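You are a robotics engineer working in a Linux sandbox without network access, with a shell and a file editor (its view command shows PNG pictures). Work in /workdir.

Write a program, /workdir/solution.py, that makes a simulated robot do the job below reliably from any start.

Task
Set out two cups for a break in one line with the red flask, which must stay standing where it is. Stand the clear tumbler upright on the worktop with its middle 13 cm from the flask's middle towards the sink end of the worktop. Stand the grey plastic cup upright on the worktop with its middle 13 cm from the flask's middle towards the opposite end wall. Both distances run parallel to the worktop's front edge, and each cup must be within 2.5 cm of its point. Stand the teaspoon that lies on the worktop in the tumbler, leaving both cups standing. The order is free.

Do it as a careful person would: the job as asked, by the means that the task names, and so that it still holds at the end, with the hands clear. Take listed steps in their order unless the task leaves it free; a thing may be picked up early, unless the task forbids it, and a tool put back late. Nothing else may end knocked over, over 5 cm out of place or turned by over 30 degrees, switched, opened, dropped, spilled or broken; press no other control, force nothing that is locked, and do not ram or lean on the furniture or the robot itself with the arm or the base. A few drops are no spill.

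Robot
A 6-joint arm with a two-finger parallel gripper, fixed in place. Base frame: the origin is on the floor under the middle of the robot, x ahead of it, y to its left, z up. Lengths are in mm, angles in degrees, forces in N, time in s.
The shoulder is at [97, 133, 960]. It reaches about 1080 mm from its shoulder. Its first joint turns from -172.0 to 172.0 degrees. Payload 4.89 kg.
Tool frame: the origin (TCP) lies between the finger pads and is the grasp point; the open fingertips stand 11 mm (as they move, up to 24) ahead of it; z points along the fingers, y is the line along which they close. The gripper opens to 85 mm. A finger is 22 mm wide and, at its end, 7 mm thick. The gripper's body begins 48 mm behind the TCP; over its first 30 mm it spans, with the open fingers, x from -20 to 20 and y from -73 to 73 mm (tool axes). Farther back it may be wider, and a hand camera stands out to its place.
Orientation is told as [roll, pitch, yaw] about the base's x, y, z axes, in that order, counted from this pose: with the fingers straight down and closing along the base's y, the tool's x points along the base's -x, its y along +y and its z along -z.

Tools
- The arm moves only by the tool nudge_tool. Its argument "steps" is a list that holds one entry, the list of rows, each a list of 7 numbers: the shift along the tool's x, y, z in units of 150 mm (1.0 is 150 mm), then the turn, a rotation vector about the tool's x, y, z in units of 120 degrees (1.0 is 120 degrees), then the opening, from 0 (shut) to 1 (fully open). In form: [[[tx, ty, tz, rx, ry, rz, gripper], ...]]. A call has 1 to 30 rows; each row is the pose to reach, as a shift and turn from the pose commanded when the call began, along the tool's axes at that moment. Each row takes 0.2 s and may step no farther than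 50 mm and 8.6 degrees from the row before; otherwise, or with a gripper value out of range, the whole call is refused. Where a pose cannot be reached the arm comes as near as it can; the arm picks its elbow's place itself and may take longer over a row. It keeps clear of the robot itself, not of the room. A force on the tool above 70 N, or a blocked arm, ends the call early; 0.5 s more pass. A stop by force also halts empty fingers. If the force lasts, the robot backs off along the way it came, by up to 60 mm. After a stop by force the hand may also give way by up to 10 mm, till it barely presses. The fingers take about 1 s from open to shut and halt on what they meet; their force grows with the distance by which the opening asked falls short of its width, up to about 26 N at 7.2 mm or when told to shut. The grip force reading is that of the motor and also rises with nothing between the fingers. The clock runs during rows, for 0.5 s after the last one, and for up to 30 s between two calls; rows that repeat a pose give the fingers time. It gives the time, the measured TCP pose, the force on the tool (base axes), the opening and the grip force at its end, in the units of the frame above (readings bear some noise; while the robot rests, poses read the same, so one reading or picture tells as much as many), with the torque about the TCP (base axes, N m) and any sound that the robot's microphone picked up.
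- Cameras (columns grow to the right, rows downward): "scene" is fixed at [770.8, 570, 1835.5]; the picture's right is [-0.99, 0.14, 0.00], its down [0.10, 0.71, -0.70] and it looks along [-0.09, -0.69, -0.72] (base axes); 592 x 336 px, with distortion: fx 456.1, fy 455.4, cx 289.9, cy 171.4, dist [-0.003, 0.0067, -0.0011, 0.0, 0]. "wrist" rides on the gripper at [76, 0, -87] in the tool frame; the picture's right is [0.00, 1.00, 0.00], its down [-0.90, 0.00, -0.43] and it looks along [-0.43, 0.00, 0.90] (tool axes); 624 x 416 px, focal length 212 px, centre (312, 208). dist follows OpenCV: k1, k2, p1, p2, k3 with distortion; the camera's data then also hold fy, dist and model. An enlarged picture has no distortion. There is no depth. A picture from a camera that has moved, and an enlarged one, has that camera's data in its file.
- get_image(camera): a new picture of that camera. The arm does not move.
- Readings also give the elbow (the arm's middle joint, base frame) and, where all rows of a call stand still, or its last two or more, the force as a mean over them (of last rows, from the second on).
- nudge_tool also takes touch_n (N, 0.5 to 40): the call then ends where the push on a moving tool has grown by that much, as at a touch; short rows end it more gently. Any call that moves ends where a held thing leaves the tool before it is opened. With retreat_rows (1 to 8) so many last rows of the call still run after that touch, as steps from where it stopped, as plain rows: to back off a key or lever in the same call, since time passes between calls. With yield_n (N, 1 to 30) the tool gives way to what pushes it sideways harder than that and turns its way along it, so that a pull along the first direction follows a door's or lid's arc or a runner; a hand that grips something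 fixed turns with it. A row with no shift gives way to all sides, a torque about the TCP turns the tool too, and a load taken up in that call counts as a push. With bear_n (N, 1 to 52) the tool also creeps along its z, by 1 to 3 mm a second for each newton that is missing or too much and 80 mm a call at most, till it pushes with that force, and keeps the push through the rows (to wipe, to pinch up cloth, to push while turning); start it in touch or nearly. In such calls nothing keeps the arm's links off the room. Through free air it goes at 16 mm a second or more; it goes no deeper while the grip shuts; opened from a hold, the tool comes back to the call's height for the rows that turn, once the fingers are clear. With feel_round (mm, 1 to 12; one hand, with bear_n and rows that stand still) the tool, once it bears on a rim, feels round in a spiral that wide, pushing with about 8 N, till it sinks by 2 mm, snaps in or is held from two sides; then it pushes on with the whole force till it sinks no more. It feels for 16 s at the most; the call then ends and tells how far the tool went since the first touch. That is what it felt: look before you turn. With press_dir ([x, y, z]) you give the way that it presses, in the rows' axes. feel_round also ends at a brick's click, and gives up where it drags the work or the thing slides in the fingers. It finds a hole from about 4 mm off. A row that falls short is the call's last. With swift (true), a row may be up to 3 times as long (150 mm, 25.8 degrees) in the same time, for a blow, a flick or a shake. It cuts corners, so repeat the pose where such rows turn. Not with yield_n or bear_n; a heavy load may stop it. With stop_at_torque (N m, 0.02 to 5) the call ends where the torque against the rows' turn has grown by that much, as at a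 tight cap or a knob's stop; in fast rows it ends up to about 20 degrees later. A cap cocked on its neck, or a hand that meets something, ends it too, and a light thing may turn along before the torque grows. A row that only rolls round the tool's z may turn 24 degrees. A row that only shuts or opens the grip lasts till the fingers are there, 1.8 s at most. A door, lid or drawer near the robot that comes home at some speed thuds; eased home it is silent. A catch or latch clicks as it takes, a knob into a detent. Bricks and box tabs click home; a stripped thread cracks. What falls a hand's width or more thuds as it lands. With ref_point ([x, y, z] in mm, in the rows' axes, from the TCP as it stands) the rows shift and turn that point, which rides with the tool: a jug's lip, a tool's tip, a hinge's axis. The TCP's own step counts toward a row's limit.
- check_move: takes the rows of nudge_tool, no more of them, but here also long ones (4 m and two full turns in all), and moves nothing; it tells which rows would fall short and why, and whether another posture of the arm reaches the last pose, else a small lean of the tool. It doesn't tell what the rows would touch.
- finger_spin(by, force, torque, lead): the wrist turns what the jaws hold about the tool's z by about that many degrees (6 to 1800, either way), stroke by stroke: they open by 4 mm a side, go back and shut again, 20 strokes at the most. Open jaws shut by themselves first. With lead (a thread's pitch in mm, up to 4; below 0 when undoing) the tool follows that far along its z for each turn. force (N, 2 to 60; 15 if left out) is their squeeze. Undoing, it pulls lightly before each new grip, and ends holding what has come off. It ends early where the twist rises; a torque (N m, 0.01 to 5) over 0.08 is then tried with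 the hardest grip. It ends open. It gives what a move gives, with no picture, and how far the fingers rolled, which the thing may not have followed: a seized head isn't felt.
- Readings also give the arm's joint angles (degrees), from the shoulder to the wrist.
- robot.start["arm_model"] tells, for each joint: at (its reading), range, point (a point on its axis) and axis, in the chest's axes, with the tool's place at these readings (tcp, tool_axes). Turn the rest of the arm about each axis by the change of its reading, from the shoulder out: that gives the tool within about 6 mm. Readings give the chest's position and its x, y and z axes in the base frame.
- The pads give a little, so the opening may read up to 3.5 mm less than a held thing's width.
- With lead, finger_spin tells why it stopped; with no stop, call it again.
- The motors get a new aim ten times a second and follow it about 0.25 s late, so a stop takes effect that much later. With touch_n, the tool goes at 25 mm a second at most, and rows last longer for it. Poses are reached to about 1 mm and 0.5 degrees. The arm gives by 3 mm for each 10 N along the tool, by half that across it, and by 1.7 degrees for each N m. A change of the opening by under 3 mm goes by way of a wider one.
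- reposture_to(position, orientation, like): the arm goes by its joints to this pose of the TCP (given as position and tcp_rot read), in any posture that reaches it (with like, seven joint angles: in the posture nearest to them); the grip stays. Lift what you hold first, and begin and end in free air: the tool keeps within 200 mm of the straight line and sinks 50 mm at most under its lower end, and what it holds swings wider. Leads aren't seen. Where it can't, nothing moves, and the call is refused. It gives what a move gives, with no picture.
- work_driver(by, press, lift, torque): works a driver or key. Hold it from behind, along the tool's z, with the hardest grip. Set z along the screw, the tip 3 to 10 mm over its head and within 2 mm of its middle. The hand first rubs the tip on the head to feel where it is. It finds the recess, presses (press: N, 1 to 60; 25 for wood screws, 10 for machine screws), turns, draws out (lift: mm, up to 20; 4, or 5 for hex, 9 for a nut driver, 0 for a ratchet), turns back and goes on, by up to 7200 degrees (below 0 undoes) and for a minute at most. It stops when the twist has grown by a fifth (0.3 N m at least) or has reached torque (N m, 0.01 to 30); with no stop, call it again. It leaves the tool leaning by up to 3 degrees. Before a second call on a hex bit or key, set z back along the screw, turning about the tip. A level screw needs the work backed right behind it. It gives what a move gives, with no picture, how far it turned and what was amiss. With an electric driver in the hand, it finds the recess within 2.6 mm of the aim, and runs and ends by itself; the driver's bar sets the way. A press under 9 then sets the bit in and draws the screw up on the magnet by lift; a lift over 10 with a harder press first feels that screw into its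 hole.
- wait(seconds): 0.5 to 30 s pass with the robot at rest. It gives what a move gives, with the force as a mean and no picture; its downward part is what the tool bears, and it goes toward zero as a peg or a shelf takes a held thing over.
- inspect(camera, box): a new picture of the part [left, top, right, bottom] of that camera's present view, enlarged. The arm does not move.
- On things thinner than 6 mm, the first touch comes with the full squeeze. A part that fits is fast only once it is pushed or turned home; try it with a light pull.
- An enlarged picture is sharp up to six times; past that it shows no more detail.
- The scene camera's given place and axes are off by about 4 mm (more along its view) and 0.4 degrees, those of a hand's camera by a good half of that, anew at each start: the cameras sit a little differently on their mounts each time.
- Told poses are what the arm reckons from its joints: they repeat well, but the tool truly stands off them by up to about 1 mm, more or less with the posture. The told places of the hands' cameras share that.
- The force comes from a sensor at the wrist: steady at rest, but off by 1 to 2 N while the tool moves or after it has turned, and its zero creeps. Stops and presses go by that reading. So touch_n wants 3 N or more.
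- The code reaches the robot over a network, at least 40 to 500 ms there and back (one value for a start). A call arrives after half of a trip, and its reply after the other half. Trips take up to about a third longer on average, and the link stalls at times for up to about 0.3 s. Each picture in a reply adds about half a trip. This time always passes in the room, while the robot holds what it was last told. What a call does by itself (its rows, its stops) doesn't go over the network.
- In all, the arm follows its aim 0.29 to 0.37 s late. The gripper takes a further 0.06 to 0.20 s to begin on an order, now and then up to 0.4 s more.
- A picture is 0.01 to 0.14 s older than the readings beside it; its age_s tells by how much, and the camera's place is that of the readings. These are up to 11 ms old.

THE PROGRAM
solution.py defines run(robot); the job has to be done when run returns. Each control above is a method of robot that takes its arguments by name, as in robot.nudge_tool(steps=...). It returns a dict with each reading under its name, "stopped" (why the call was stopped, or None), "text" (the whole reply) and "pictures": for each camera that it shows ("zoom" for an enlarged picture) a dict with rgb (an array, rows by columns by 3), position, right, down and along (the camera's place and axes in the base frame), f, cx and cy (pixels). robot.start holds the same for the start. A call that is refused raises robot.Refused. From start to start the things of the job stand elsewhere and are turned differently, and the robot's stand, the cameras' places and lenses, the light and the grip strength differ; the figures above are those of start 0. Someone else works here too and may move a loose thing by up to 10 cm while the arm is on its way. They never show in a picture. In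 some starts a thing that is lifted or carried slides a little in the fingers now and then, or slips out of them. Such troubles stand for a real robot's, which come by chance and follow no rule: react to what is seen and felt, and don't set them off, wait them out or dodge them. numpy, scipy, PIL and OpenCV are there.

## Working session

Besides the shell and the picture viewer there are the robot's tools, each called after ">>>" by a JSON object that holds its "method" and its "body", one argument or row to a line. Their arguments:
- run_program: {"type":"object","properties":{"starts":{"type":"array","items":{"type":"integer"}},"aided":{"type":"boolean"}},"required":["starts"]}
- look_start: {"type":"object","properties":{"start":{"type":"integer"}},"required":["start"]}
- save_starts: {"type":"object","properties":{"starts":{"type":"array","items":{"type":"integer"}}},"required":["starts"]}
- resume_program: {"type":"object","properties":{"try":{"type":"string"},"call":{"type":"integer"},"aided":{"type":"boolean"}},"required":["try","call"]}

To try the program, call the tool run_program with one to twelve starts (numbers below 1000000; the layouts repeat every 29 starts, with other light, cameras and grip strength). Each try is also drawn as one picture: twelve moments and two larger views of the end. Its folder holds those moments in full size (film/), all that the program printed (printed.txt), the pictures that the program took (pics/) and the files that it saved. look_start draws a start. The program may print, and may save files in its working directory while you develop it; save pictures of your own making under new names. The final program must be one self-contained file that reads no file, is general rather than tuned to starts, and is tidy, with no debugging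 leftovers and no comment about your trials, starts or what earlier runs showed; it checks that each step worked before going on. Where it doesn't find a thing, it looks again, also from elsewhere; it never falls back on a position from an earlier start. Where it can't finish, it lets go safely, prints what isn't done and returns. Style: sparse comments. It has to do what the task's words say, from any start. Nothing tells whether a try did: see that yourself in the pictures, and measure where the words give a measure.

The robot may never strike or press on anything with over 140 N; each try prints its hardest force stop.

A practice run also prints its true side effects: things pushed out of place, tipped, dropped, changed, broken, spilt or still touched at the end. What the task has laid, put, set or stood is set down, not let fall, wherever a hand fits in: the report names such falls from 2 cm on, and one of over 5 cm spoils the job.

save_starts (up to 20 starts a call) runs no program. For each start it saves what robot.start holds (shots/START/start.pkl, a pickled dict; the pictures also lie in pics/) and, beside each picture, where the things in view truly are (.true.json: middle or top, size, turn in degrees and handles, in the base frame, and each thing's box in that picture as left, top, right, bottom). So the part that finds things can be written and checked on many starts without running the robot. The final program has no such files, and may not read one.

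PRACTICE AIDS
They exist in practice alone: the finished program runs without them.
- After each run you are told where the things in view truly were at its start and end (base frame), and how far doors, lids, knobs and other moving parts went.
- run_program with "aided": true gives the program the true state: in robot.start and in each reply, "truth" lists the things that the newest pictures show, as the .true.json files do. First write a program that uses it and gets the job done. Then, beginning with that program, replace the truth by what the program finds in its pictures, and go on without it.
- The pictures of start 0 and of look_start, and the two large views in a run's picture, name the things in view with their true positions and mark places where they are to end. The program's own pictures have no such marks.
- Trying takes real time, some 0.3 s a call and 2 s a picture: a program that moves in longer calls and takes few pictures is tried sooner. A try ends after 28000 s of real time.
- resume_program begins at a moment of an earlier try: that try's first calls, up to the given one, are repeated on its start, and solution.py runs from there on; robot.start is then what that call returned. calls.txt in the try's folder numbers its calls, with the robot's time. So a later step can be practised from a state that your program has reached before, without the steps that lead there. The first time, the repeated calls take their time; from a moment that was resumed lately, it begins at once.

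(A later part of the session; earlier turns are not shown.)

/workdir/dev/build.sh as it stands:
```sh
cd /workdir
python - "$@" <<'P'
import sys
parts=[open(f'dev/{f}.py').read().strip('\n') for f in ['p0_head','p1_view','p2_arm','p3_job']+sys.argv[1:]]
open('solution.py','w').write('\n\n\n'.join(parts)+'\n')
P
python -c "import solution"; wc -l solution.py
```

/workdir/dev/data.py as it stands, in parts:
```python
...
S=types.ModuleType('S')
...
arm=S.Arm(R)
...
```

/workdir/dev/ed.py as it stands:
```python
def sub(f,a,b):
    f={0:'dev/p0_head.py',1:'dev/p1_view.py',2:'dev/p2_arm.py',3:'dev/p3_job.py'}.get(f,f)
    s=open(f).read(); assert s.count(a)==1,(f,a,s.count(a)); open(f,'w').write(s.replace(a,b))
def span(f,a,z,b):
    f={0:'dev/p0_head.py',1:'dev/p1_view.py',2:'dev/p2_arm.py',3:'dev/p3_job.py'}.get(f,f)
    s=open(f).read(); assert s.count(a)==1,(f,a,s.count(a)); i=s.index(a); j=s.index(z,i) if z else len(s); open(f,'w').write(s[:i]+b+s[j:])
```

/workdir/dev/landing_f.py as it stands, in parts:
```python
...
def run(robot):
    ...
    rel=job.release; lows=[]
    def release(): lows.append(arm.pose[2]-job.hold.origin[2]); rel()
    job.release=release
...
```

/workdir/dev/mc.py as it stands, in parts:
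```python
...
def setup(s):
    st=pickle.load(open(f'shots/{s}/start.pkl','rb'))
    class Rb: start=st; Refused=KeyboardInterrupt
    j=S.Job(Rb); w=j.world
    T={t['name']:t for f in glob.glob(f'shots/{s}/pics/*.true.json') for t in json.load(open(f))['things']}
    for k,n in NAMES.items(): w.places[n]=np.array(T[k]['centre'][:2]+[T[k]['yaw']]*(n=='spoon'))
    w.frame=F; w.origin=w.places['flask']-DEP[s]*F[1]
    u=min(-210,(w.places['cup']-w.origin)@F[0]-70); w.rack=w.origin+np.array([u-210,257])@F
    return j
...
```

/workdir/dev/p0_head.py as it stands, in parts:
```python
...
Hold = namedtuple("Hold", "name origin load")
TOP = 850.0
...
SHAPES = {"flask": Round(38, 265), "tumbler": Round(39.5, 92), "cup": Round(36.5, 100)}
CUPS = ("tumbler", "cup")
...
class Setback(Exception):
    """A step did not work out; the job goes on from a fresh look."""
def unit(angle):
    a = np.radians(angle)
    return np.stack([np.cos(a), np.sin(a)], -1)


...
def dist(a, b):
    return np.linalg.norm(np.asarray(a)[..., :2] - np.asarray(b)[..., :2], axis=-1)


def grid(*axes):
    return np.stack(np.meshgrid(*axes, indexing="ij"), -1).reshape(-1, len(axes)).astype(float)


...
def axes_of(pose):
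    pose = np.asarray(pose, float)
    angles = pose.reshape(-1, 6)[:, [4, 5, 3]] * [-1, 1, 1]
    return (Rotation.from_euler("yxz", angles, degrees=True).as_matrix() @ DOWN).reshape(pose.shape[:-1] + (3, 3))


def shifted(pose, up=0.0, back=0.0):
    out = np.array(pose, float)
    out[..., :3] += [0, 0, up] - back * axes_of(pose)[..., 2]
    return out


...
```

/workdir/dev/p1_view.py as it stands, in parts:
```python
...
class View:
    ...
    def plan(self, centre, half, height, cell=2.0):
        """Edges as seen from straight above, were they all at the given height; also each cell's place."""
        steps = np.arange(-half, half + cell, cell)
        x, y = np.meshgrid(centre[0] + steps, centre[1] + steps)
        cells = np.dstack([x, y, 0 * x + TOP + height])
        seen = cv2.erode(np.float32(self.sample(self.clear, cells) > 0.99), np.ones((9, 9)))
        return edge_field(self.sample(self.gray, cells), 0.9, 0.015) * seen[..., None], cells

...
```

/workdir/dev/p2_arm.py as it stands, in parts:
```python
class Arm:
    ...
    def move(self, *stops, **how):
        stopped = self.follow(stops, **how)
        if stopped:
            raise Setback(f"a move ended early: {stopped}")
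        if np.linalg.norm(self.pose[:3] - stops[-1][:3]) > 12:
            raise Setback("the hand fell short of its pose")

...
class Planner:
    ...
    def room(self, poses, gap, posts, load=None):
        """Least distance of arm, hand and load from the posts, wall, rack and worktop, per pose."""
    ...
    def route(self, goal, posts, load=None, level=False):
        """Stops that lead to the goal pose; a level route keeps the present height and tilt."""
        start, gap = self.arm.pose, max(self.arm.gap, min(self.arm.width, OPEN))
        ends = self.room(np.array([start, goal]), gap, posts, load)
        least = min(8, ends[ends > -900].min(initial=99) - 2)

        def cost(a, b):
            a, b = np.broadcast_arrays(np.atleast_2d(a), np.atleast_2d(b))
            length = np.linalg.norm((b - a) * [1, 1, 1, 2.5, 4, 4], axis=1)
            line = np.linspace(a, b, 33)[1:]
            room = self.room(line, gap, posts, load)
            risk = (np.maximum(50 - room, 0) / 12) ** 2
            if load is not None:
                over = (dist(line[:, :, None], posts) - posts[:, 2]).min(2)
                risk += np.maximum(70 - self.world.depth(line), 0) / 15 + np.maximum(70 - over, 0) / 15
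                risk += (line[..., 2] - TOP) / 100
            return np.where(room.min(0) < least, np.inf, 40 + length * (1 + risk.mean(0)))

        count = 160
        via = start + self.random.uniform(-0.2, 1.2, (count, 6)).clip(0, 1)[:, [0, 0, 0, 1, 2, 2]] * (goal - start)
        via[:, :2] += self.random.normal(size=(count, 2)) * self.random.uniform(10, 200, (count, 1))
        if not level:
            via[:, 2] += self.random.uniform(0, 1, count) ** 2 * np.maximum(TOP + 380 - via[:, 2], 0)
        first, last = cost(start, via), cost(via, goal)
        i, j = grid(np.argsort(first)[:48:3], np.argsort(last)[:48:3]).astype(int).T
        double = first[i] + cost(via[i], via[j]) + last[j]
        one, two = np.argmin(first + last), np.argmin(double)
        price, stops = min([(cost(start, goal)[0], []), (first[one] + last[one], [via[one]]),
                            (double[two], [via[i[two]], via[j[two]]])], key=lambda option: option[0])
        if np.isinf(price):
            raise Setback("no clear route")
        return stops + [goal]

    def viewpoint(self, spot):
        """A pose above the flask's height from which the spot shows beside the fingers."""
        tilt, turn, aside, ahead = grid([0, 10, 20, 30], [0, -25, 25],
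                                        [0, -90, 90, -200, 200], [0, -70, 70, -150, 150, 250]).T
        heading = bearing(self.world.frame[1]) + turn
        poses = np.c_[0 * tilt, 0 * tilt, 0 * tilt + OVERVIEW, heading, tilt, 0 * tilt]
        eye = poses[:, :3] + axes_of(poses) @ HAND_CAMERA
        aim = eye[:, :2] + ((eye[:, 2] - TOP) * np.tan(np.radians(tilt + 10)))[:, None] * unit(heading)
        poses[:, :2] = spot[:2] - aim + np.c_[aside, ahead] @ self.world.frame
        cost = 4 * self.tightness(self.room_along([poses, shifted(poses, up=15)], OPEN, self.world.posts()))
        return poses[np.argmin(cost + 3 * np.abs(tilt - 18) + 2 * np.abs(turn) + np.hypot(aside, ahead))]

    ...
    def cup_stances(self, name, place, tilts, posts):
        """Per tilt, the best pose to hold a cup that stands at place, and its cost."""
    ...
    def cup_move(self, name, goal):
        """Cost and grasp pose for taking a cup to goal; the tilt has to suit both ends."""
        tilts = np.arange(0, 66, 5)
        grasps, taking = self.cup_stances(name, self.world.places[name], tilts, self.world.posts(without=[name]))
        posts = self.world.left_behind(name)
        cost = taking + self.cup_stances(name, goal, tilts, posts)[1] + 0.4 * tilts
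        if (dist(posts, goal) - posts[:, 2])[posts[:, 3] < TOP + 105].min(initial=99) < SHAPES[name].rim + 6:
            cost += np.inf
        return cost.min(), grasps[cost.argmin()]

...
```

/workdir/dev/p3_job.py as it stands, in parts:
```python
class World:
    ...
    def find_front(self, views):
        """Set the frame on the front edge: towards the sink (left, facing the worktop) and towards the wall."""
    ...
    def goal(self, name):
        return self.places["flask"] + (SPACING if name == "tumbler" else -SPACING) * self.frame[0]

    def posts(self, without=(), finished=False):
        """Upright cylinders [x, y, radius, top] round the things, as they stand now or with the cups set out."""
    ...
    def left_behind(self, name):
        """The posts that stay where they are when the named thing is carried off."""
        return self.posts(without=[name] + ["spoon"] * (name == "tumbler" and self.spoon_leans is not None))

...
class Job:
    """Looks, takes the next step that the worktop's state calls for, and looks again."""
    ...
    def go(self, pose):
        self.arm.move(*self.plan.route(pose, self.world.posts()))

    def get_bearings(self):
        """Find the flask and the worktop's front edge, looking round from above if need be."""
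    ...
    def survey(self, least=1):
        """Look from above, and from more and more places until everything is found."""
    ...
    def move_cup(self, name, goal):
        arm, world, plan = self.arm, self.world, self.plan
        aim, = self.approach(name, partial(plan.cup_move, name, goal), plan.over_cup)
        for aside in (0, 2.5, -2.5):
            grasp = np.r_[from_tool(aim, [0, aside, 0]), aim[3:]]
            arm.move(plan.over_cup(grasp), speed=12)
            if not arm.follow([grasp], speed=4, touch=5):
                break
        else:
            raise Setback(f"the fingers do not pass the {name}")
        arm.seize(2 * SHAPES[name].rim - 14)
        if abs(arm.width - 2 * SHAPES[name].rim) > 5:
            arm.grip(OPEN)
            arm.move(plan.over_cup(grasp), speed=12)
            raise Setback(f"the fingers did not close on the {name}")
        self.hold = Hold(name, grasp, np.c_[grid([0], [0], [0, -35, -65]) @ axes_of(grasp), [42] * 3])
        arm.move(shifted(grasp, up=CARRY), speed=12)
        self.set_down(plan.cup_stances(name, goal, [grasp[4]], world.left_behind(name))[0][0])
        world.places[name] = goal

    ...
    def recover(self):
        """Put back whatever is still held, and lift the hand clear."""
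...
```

```bash
cd /workdir && export OMP_NUM_THREADS=1 OPENBLAS_NUM_THREADS=1; PYTHONPATH=dev python - <<'E'
from ed import *
sub(2,'''"""Stops that lead to the goal pose; a level route keeps the present height and tilt."""''','''"""Stops that lead to the goal pose; a level route rises only if there is no way round."""''')
span(2,"        count = 160\n","    def viewpoint",'''        count = 160
        for ceiling in [TOP] * 4 * level + [TOP + 380] * 2:
            via = start + self.random.uniform(-0.2, 1.2, (count, 3)).clip(0, 1)[:, [0, 0, 0, 1, 2, 2]] * (goal - start)
            via[:, :2] += self.random.normal(size=(count, 2)) * self.random.uniform(10, 200, (count, 1))
            via[:, 2] += self.random.uniform(0, 1, count) ** 2 * np.maximum(ceiling - via[:, 2], 0)
            first, last = cost(start, via), cost(via, goal)
            i, j = grid(np.argsort(first)[:48:3], np.argsort(last)[:48:3]).astype(int).T
            double = first[i] + cost(via[i], via[j]) + last[j]
            one, two = np.argmin(first + last), np.argmin(double)
            price, stops = min([(cost(start, goal)[0], []), (first[one] + last[one], [via[one]]),
                                (double[two], [via[i[two]], via[j[two]]])], key=lambda option: option[0])
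            if np.isfinite(price):
                return stops + [goal]
        raise Setback("no clear route")

''')
span(3,"        posts = self.world.left_behind(name)\n        try:","    def release",'''        self.arm.move(*self.plan.route(pose, self.world.left_behind(name), load, level=name in CUPS), speed=25)

''')
sub(3,"""        self.hold = Hold(name, grasp, np.c_[grid([0], [0], [0, -35, -65]) @ axes_of(grasp), [42] * 3])
""","""        radii = SHAPES[name].rim + np.array([4, 0, -3])
        self.hold = Hold(name, grasp, np.c_[grid([0], [0], [0, -35, -65]) @ axes_of(grasp), radii])
""")
E
python dev/mc.py plain 29 7 12 0
```

```text
7  c4/0 HIGH124 t17/30 stand17[-18,0,12,-6] 14/65 | flask 31  5
12  t10/20 c13/0 HIGH86 shift63[-15,-15,-30,-8] stand1[-18,0,20,0] 8/57 | flask 26  6
0  c10/0 t12/25 stand1[-18,0,20,0] 9/57 | flask 28  4
Counter({'': 3})
```

```bash
cd /workdir && export OMP_NUM_THREADS=1 OPENBLAS_NUM_THREADS=1; sed -i 's/\[42\]\*3\]/S.SHAPES[n].rim+np.array([4,0,-3])]/' dev/mc.py; python dev/mc.py plain 29 7 12; cat > dev/dbg.py <<'E'
import sys; sys.argv=['','plain','0']
exec(open('dev/mc.py').read())
for s in (7,12):
    j=setup(s); w,pl,a=j.world,j.plan,j.arm
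    if s==12: w.places['tumbler']=w.goal('tumbler')
    c,g=pl.cup_move('cup',w.goal('cup')); load=np.c_[S.grid([0],[0],[0,-35,-65])@S.axes_of(g),36.5+np.array([4,0,-3])]
    p=pl.cup_stances('cup',w.goal('cup'),[g[4]],w.posts(['cup']))[0][0]; print(g,p,w.places,w.rack)
    for y in np.arange(g[1]+60,p[1]-100,-20):
        xs=np.arange(g[0]-80,p[0]+80,20); P=np.array([[x,y,g[2]+18,(g[3]+p[3])/2,0,0] for x in xs])
        print(int(y),' '.join('%3d'%max(v,-9) for v in pl.room(P,73,w.posts(['cup']),load)))
E
python dev/dbg.py
```

```text
7  c4/0 HIGH60 t17/30 stand17[-18,0,12,-6] 14/65 | flask 31  5
12  t10/20 c13/0 HIGH86 shift63[-15,-15,-30,-8] stand1[-18,0,20,0] 8/57 | flask 26  6
Counter({'': 2})
Counter()
[ 530.   -230.    935.    -60.45    0.      0.  ] [ 736.08 -394.92  935.     -0.01    0.      0.  ] {'tumbler': array([ 757., -127.]), 'cup': array([ 530., -230.]), 'flask': array([ 828., -303.]), 'spoon': array([ 647., -286.,  175.])} [ 473.67 -569.65]
-170 104  92  82  75  72  72  67  65  67  53  35  16  -2  -9  -9  -9  -9  -9  -9
-190  90  76  64  56  52  54  48  46  48  49  39  21   3  -6  -9  -9  -9  -7   3
-210  73  62  48  37  32  34  30  27  29  31  37  30  15   4  -1   0   5   9   3
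-230  57  46  33  20  13  16  13   9  11  13  19  20  22  21  17   6  -4  -9  -9
-250  42  29  19   6   5   5   0  -4  -3   0   2   4   5   6   9  -7  -9  -9  -9
-270  28  13   6   5   5   3  -7  -9  -9  -8  -8  -7  -7  -6  -1  -9  -9  -9  -9
-290  13   5   5   5   5   2  -8  -9  -9  -9  -9  -9  -9  -9  -6  -9  -9  -9  -9
-310   5   5   5   5   5   5  -1  -5  -6  -3  -4  -5  -6  -7  -2  -9  -9  -9  -9
-330   5   5   5   5   5   5   5   5   5   5   9   7   6   4   8  -7  -9  -9  -9
-350   5   5   5   5   5   5   5   5   5   5   5  13  23  21  11  -8  -9  -9  -9
-370   5   5   5   5   5   5   5   5   5   5   5   5  13  27  16  -2  -9  -9  -9
-390   5   5   5   5   5   5   5   5   5   5   5   5   5  13  24   8  -5  -9  -9
-410   5   5   5   4   5   5   5   5   5   5   5   5   5   5  13  22  11   4   3
-430   5   5   4   4   4   5   5   5   5   5   5   5   5   5   5  13  27  24  23
-450   5   4   4   4   4   4   5   5   5   5   5   5   5   5   5   5  13  27  42
-470   4   4   4   4   4   4   4   5   5   5   5   5   5   5   5   5   5  14  31
-490   4   4   4   4   4   4   4   4   5   5   5   5   5   5   5   5   5   7  -9
[ 466.   -398.    935.    -87.69    0.      0.  ] [ 576.08 -531.92  935.     13.88    0.      0.  ] {'tumbler': array([ 759.92, -348.08]), 'cup': array([ 466., -398.]), 'flask': array([ 668., -440.]), 'spoon': array([ 588., -416., -130.])} [ 342.02 -707.99]
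-338  49  46  48  56  67  81  73  58  43  29  15   3  -1   2
-358  30  26  29  39  53  67  58  46  31  18   4  -5  -9  -6
-378  13   6  11  25  39  53  43  31  20   6  -3  -9  -9  -9
-398   5   5   5  11  25  39  30  17   8  -2  -8  -9  -9  -9
-418   5   5   5   5  11  25  18   6  -4  -7  -9  -9  -9  -9
-438   5   5   5   5   5  11   9  -3  -8  -9  -8  -9  -9  -9
-458   5   5   5   5   5   5   5  -7  -9  -9  -7  -9  -9  -9
-478   5   5   5   5   5   5   5  -3  -8  -7  -8  -9  -9  -9
-498   5   5   5   5   5   5   5   5   0   2  -5  -9  -9  -9
-518   5   5   5   5   5   5   5   5   5  11   3  -9  -9  -9
-538   5   5   5   5   5   5   5   5   5   5  11   5  -1  -1
-558   4   5   5   5   5   5   5   5   5   5   5  11  18  18
-578   4   4   5   5   5   5   5   5   5   5   5   5  11  25
-598   4   4   4   5   5   5   5   5   5   5   5   5   5  11
-618   4   4   4   4   5   5   5   5   5   5   5   5   5   5
```

```bash
cd /workdir && export OMP_NUM_THREADS=1 OPENBLAS_NUM_THREADS=1; sed -i 's/@F\[0\]-70); w.rack/@F[0]-70)-90; w.rack/' dev/mc.py; bash dev/build.sh landing_f
```

```text
1183 solution.py
```

>>> {"method": "run_program", "body": {
  "starts": [145,28,131,143,21,146],
  "aided": true
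}}

```text
start 145: the program ran to its end; ended at 451 s after 203 calls; force stops 0; side effects: none; picture: runs/032_start145/film.png
truly, at the start (base frame, mm): tumbler middle [871.0, -48.0, 896.0], turned -137.0 degrees; right worktop top [472.0, -713.0, 850.0], turned -135.0 degrees; plastic cup middle [643.0, -313.0, 900.0], turned -8.0 degrees; teaspoon middle [806.0, -230.0, 857.0], turned -6.0 degrees; vacuum flask middle [784.0, -418.0, 976.0], turned -135.0 degrees; dish rack middle [386.0, -661.0, 913.0], turned -135.0 degrees
truly, at the end (base frame, mm): tumbler middle [883.0, -49.0, 896.0], turned -142.0 degrees; plastic cup middle [643.0, -313.0, 900.0], turned -8.0 degrees; teaspoon middle [806.0, -230.0, 857.0], turned -6.0 degrees; vacuum flask middle [784.0, -418.0, 976.0], turned -135.0 degrees; flask cup middle [784.0, -418.0, 1082.0], turned -135.0 degrees
0.0 ([784.0, -418.0, 976.0], -135.0, 0) [ 318. -364. 1115.    0.   -0.    0.] [0.0, 0.0, 0.0] 85.2 None
 ok1 ok2 ok1 ok1 ok-1 ok0 ok1 ok1 ok0 ok1 ok0 ok1 ok-7 ok1 ok0 ok1 ok19 ok19

start 28: the program ran to its end; ended at 444 s after 205 calls; force stops 0; side effects: none; picture: runs/032_start28/film.png
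truly, at the start (base frame, mm): tumbler middle [690.0, -174.0, 896.0], turned 71.0 degrees; right worktop top [437.0, -677.0, 850.0], turned -135.0 degrees; plastic cup middle [529.0, -492.0, 900.0], turned 119.0 degrees; teaspoon middle [642.0, -314.0, 857.0], turned -10.0 degrees; glass top [690.0, -174.0, 862.0], turned 71.0 degrees; vacuum flask middle [956.0, -334.0, 976.0], turned -135.0 degrees; dish rack middle [257.0, -719.0, 913.0], turned -135.0 degrees
truly, at the end (base frame, mm): tumbler middle [687.0, -173.0, 896.0], turned 133.0 degrees; plastic cup middle [529.0, -492.0, 900.0], turned 119.0 degrees; teaspoon middle [642.0, -314.0, 857.0], turned -10.0 degrees; glass top [687.0, -173.0, 862.0], turned 133.0 degrees; vacuum flask middle [956.0, -334.0, 976.0], turned -135.0 degrees; flask cup middle [956.0, -334.0, 1082.0], turned -135.0 degrees
0.0 ([956.0, -334.0, 976.0], -135.0, 0) [ 262. -370. 1085.    0.   -0.   -0.] [0.0, 0.0, 0.0] 85.1 None
 ok17 ok-1 ok1 ok1 ok0 ok0 ok0 ok-0 ok-0 ok0 ok18 ok19 ok-1 ok19 ok1 ok1 ok-1 ok20

start 131: the program ran to its end; ended at 441 s after 201 calls; force stops 0; side effects: none; picture: runs/032_start131/film.png
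truly, at the start (base frame, mm): tumbler middle [698.0, -51.0, 896.0], turned 59.0 degrees; right worktop top [437.0, -748.0, 850.0], turned -135.0 degrees; plastic cup middle [638.0, -462.0, 900.0], turned -70.0 degrees; teaspoon middle [723.0, -243.0, 857.0], turned 28.0 degrees; glass top [698.0, -51.0, 862.0], turned 59.0 degrees; vacuum flask middle [896.0, -460.0, 976.0], turned -135.0 degrees; dish rack middle [331.0, -716.0, 913.0], turned -135.0 degrees
truly, at the end (base frame, mm): tumbler middle [989.0, -368.0, 896.0], turned 18.0 degrees; plastic cup middle [638.0, -462.0, 900.0], turned -70.0 degrees; teaspoon middle [723.0, -243.0, 857.0], turned 28.0 degrees; vacuum flask middle [896.0, -460.0, 976.0], turned -135.0 degrees; flask cup middle [896.0, -460.0, 1082.0], turned -135.0 degrees
0.0 ([896.0, -460.0, 976.0], -135.0, 0) [ 1.740e+02 -4.010e+02  1.143e+03 -1.000e+00  0.000e+00 -0.000e+00] [0.0, 0.0, 0.0] 85.3 None
 [rs did not cl tilt0 off55 hand35 w85.3 Fz-0.4] ok1 ok19 ok19 ok2 ok2 ok3 ok3 ok2 ok2 ok1 ok3 ok3 ok1 ok18 ok3 ok6 ok1

start 143: the program ran to its end; ended at 468 s after 200 calls; force stops 0; side effects: none; picture: runs/032_start143/film.png
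truly, at the start (base frame, mm): tumbler middle [759.0, -132.0, 896.0], turned -11.0 degrees; right worktop top [402.0, -783.0, 850.0], turned -135.0 degrees; plastic cup middle [588.0, -421.0, 900.0], turned 152.0 degrees; teaspoon middle [639.0, -241.0, 857.0], turned -24.0 degrees; vacuum flask middle [802.0, -470.0, 976.0], turned -135.0 degrees; flask cup middle [802.0, -470.0, 1082.0], turned -135.0 degrees
truly, at the end (base frame, mm): tumbler middle [756.0, -131.0, 896.0], turned -24.0 degrees; plastic cup middle [588.0, -421.0, 900.0], turned 152.0 degrees; teaspoon middle [639.0, -241.0, 857.0], turned -24.0 degrees; vacuum flask middle [802.0, -470.0, 976.0], turned -135.0 degrees; flask cup middle [802.0, -470.0, 1082.0], turned -135.0 degrees
0.0 ([802.0, -470.0, 976.0], -135.0, 0) [ 520. -209. 1178.    0.   -0.    0.] [0.0, 0.0, 0.0] 85.2 None
 ok1 ok1 ok1 ok0 ok1 ok1 ok-0 ok1 ok3 ok0 ok1 ok1 ok3 ok19 ok9 ok0 ok19 ok1

start 21: the program ran to its end; ended at 452 s after 201 calls; force stops 0; side effects: none; picture: runs/032_start21/film.png
truly, at the start (base frame, mm): tumbler middle [672.0, -74.0, 896.0], turned 96.0 degrees; right worktop top [402.0, -783.0, 850.0], turned -135.0 degrees; plastic cup middle [533.0, -489.0, 900.0], turned 116.0 degrees; teaspoon middle [679.0, -307.0, 857.0], turned -31.0 degrees; vacuum flask middle [833.0, -486.0, 976.0], turned -135.0 degrees; dish rack middle [277.0, -770.0, 913.0], turned -135.0 degrees
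truly, at the end (base frame, mm): tumbler middle [927.0, -396.0, 896.0], turned 60.0 degrees; right worktop top [402.0, -783.0, 850.0], turned -135.0 degrees; plastic cup middle [533.0, -489.0, 900.0], turned 116.0 degrees; teaspoon middle [679.0, -307.0, 857.0], turned -31.0 degrees; glass top [927.0, -396.0, 862.0], turned 60.0 degrees; vacuum flask middle [833.0, -486.0, 976.0], turned -135.0 degrees; flask cup middle [833.0, -486.0, 1082.0], turned -135.0 degrees
0.0 ([833.0, -486.0, 976.0], -135.0, 0) [ 186. -426. 1139.    0.   -0.    0.] [0.0, 0.0, 0.0] 85.2 None
 [rs did not cl tilt0 off57 hand25 w85.2 Fz-0.1] ok0 ok1 ok0 ok16 ok1 ok1 ok5 ok6 ok4 ok19 ok3 ok9 ok-0 ok18 ok3 ok18 ok0

start 146: the program ran to its end; ended at 472 s after 206 calls; force stops 0; side effects: none; picture: runs/032_start146/film.png
truly, at the start (base frame, mm): tumbler middle [688.0, -156.0, 896.0], turned 62.0 degrees; right worktop top [508.0, -748.0, 850.0], turned -135.0 degrees; plastic cup middle [493.0, -490.0, 900.0], turned 179.0 degrees; teaspoon middle [568.0, -329.0, 857.0], turned 96.0 degrees; glass top [688.0, -156.0, 862.0], turned 62.0 degrees; vacuum flask middle [951.0, -358.0, 976.0], turned -135.0 degrees; dish rack middle [339.0, -735.0, 913.0], turned -135.0 degrees
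truly, at the end (base frame, mm): tumbler middle [1047.0, -270.0, 896.0], turned 46.0 degrees; plastic cup middle [493.0, -490.0, 900.0], turned 179.0 degrees; teaspoon middle [568.0, -329.0, 857.0], turned 96.0 degrees; glass top [1047.0, -270.0, 862.0], turned 46.0 degrees; vacuum flask middle [951.0, -358.0, 976.0], turned -135.0 degrees; flask cup middle [951.0, -358.0, 1082.0], turned -135.0 degrees
0.0 ([951.0, -358.0, 976.0], -135.0, 0) [ 216. -396. 1136.   -0.    0.   -0.] [0.0, 0.0, 0.0] 85.1 None
 [rs did not cl tilt0 off55 hand45 w85.1 Fz-0.8] ok-0 ok1 ok1 ok1 ok0 ok1 ok-0 ok1 ok1 ok1 ok1 ok1 ok0 ok1 ok-0 ok1 ok-0
```

```bash
cd /workdir && cat > dev/missed.py <<'E'
_N={'tumbler':'tumbler','plastic cup':'cup','vacuum flask':'flask','teaspoon':'spoon'}
def _truth(robot,n):
    for cam in ('wrist','scene'):
        for t in robot.get_image(camera=cam)['truth']:
            if _N.get(t['name'])==n: return t
def run(robot):
    job=Job(robot); w,arm,plan=job.world,job.arm,job.plan
    w.find_front(job.get_bearings()+job.survey(least=1)); rng=np.random.default_rng(int(w.places['flask'][0])); info={}
    def approach(name,choose,over):
        true=w.places['cup'].copy()
        for _ in range(30):
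            w.places['cup']=true+rng.uniform(45,100)*unit(rng.uniform(0,360)); cost,grasp=choose()
            if cost<40: break
        w.places['cup']=true; info['o']=(np.r_[true-grasp[:2],0]@axes_of(grasp))[:2]; info['t']=grasp[4]
        job.go(shifted(over(grasp),up=25)); return grasp,
    job.approach=approach; out=''
    for i in range(20):
        t0=_truth(robot,'cup'); w.places['cup']=np.array(t0['centre'][:2])
        if i: out+=f"m{dist(t0['centre'],last):.0f}]"
        last=t0['centre']
        if t0['tilt']>5: out+=' LYING'; break
        try: job.move_cup('cup',w.places['cup'].copy()); out+=' [ok '
        except Setback as e:
            out+=f" [{info['o'][0]:.0f},{info['o'][1]:.0f} t{info['t']:.0f} {str(e)[20:25]} "
            job.recover()
    print(out)
E
bash dev/build.sh missed
```

```text
1172 solution.py
```

>>> {"method": "run_program", "body": {
  "starts": [120,126,132,133],
  "aided": true
}}

```text
start 120: the program ran to its end; ended at 380 s after 167 calls; force stops 0; side effects: none; picture: runs/033_start120/film.png
truly, at the start (base frame, mm): tumbler middle [747.0, -240.0, 896.0], turned 105.0 degrees; right worktop top [437.0, -748.0, 850.0], turned -135.0 degrees; plastic cup middle [488.0, -540.0, 900.0], turned 149.0 degrees; teaspoon middle [591.0, -191.0, 857.0], turned -142.0 degrees; vacuum flask middle [845.0, -360.0, 976.0], turned -135.0 degrees; flask cup middle [845.0, -360.0, 1082.0], turned -135.0 degrees
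truly, at the end (base frame, mm): tumbler middle [747.0, -240.0, 896.0], turned 105.0 degrees; right worktop top [437.0, -748.0, 850.0], turned -135.0 degrees; plastic cup middle [486.0, -539.0, 900.0], turned 147.0 degrees; teaspoon middle [591.0, -191.0, 857.0], turned -142.0 degrees; vacuum flask middle [845.0, -360.0, 976.0], turned -135.0 degrees; dish rack middle [259.0, -788.0, 913.0], turned -135.0 degrees; flask cup middle [845.0, -360.0, 1082.0], turned -135.0 degrees
 [62,65 t0 close m0] [-49,-51 t0 close m0] [-74,57 t0 close m0] [57,5 t0 close m0] [-44,52 t0 ass t m0] [62,62 t0 close m0] [79,12 t0 close m0] [35,-59 t0 ass t m0] [-75,4 t0 close m0] [49,-61 t0 close m0] [-49,64 t0 close m0] [64,10 t0 close m0] [81,13 t5 close m0] [43,17 t0 close m2] [-69,-21 t0 close m0] [74,-15 t0 close m0] [-49,34 t0 close m0] [-91,37 t0 close m0] [-92,-18 t0 close m0] [-94,30 t0 close

start 126: the program ran to its end; ended at 352 s after 170 calls; force stops 0; side effects: none; picture: runs/033_start126/film.png
truly, at the start (base frame, mm): tumbler middle [721.0, -140.0, 896.0], turned -8.0 degrees; plastic cup middle [443.0, -474.0, 900.0], turned -31.0 degrees; teaspoon middle [561.0, -399.0, 857.0], turned 15.0 degrees; vacuum flask middle [794.0, -456.0, 976.0], turned -135.0 degrees; flask cup middle [794.0, -456.0, 1082.0], turned -135.0 degrees
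truly, at the end (base frame, mm): tumbler middle [721.0, -140.0, 896.0], turned -8.0 degrees; right worktop top [437.0, -748.0, 850.0], turned -135.0 degrees; plastic cup middle [445.0, -475.0, 900.0], turned -34.0 degrees; teaspoon middle [561.0, -399.0, 857.0], turned 15.0 degrees; vacuum flask middle [794.0, -456.0, 976.0], turned -135.0 degrees; dish rack middle [241.0, -805.0, 913.0], turned -135.0 degrees
 [-59,-38 t0 close m0] [-46,-31 t0 close m2] [-80,-14 t0 close m0] [-60,-21 t0 close m0] [-51,5 t0 close m0] [-1,92 t0 close m1] [-52,40 t0 close m0] [-46,8 t0 close m0] [84,10 t0 close m0] [-63,-33 t0 close m0] [38,30 t0 ass t m0] [-40,-91 t0 close m0] [75,21 t0 close m0] [75,24 t0 close m0] [-10,92 t0 close m0] [93,-32 t0 close m0] [3,54 t0 close m0] [8,-88 t0 close m1] [-63,74 t0 close m0] [69,-61 t0 close

start 132: the program ran to its end; ended at 385 s after 171 calls; force stops 0; side effects: none; picture: runs/033_start132/film.png
truly, at the start (base frame, mm): tumbler middle [822.0, -44.0, 896.0], turned -94.0 degrees; right worktop top [437.0, -748.0, 850.0], turned -135.0 degrees; plastic cup middle [451.0, -550.0, 900.0], turned 171.0 degrees; teaspoon middle [480.0, -387.0, 857.0], turned 147.0 degrees; glass top [822.0, -44.0, 862.0], turned -94.0 degrees; vacuum flask middle [770.0, -367.0, 976.0], turned -135.0 degrees; flask cup middle [770.0, -367.0, 1082.0], turned -135.0 degrees
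truly, at the end (base frame, mm): tumbler middle [822.0, -44.0, 896.0], turned -94.0 degrees; right worktop top [437.0, -748.0, 850.0], turned -135.0 degrees; plastic cup middle [452.0, -551.0, 900.0], turned 172.0 degrees; teaspoon middle [480.0, -387.0, 857.0], turned 147.0 degrees; glass top [822.0, -44.0, 862.0], turned -94.0 degrees; vacuum flask middle [770.0, -367.0, 976.0], turned -135.0 degrees; dish rack middle [241.0, -805.0, 913.0], turned -135.0 degrees; flask cup middle [770.0, -367.0, 1082.0], turned -135.0 degrees; side plate middle [482.0, -1003.0, 860.0], turned -135.0 degrees
truly, parts that move: right top drawer slides from 0 (shut) to 400 (open) mm: 0 at the start, 0 to 0 on the way, 0 at the end
 [-47,54 t0 close m1] [-58,-24 t0 close m0] [-34,-48 t0 ass t m0] [35,-61 t0 ass t m0] [50,-28 t0 close m0] [16,-70 t0 ass t m0] [-40,-32 t0 ass t m0] [-75,-20 t0 close m0] [53,-82 t0 close m0] [58,-27 t0 close m0] [39,-63 t0 ass t m0] [57,-2 t5 close m0] [46,-28 t0 close m1] [41,-80 t0 close m0] [48,-19 t0 close m0] [-1,-89 t0 close m1] [86,-25 t0 close m0] [-56,-38 t0 close m0] [57,-5 t5 close m0] [49,-25 t0 close

start 133: the program ran to its end; ended at 363 s after 177 calls; force stops 0; side effects: none; picture: runs/033_start133/film.png
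truly, at the start (base frame, mm): tumbler middle [844.0, -73.0, 896.0], turned 50.0 degrees; right worktop top [472.0, -783.0, 850.0], turned -135.0 degrees; plastic cup middle [481.0, -513.0, 900.0], turned 148.0 degrees; teaspoon middle [605.0, -376.0, 857.0], turned 102.0 degrees; glass top [844.0, -73.0, 862.0], turned 50.0 degrees; vacuum flask middle [900.0, -298.0, 976.0], turned -135.0 degrees; flask cup middle [900.0, -298.0, 1082.0], turned -135.0 degrees
truly, at the end (base frame, mm): tumbler middle [844.0, -73.0, 896.0], turned 50.0 degrees; right worktop top [472.0, -783.0, 850.0], turned -135.0 degrees; plastic cup middle [479.0, -501.0, 900.0], turned 146.0 degrees; teaspoon middle [605.0, -376.0, 857.0], turned 102.0 degrees; vacuum flask middle [900.0, -298.0, 976.0], turned -135.0 degrees; dish rack middle [300.0, -766.0, 913.0], turned -135.0 degrees
 [25,-53 t0 ass t m0] [-14,-66 t0 close m9] [30,44 t5 ass t m0] [-78,-8 t0 close m0] [77,-63 t0 close m0] [-28,43 t0 ass t m0] [-55,3 t0 close m0] [38,29 t5 ass t m0] [-34,-72 t0 close m4] [57,-79 t15 close m0] [35,-75 t5 close m1] [-33,-61 t0 ass t m0] [-70,-63 t0 close m0] [-53,-67 t0 close m0] [-13,45 t0 ass t m0] [-46,-66 t0 close m0] [45,31 t15 close m5] [59,-17 t10 close m0] [21,93 t10 close m0] [-59,14 t0 close
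```

```bash
cd /workdir && export OMP_NUM_THREADS=1 OPENBLAS_NUM_THREADS=1 && cat dev/build.sh && bash dev/build.sh && cp solution.py dev/old/solution_v4.py && wc -l solution.py && awk 'length>120' solution.py | wc -l && grep -n "truth\|missed\|open(" solution.py | head
```

```text
cd /workdir
python - "$@" <<'P'
import sys
parts=[open(f'dev/{f}.py').read().strip('\n') for f in ['p0_head','p1_view','p2_arm','p3_job']+sys.argv[1:]]
open('solution.py','w').write('\n\n\n'.join(parts)+'\n')
P
python -c "import solution"; wc -l solution.py
1144 solution.py
1144 solution.py
0
```

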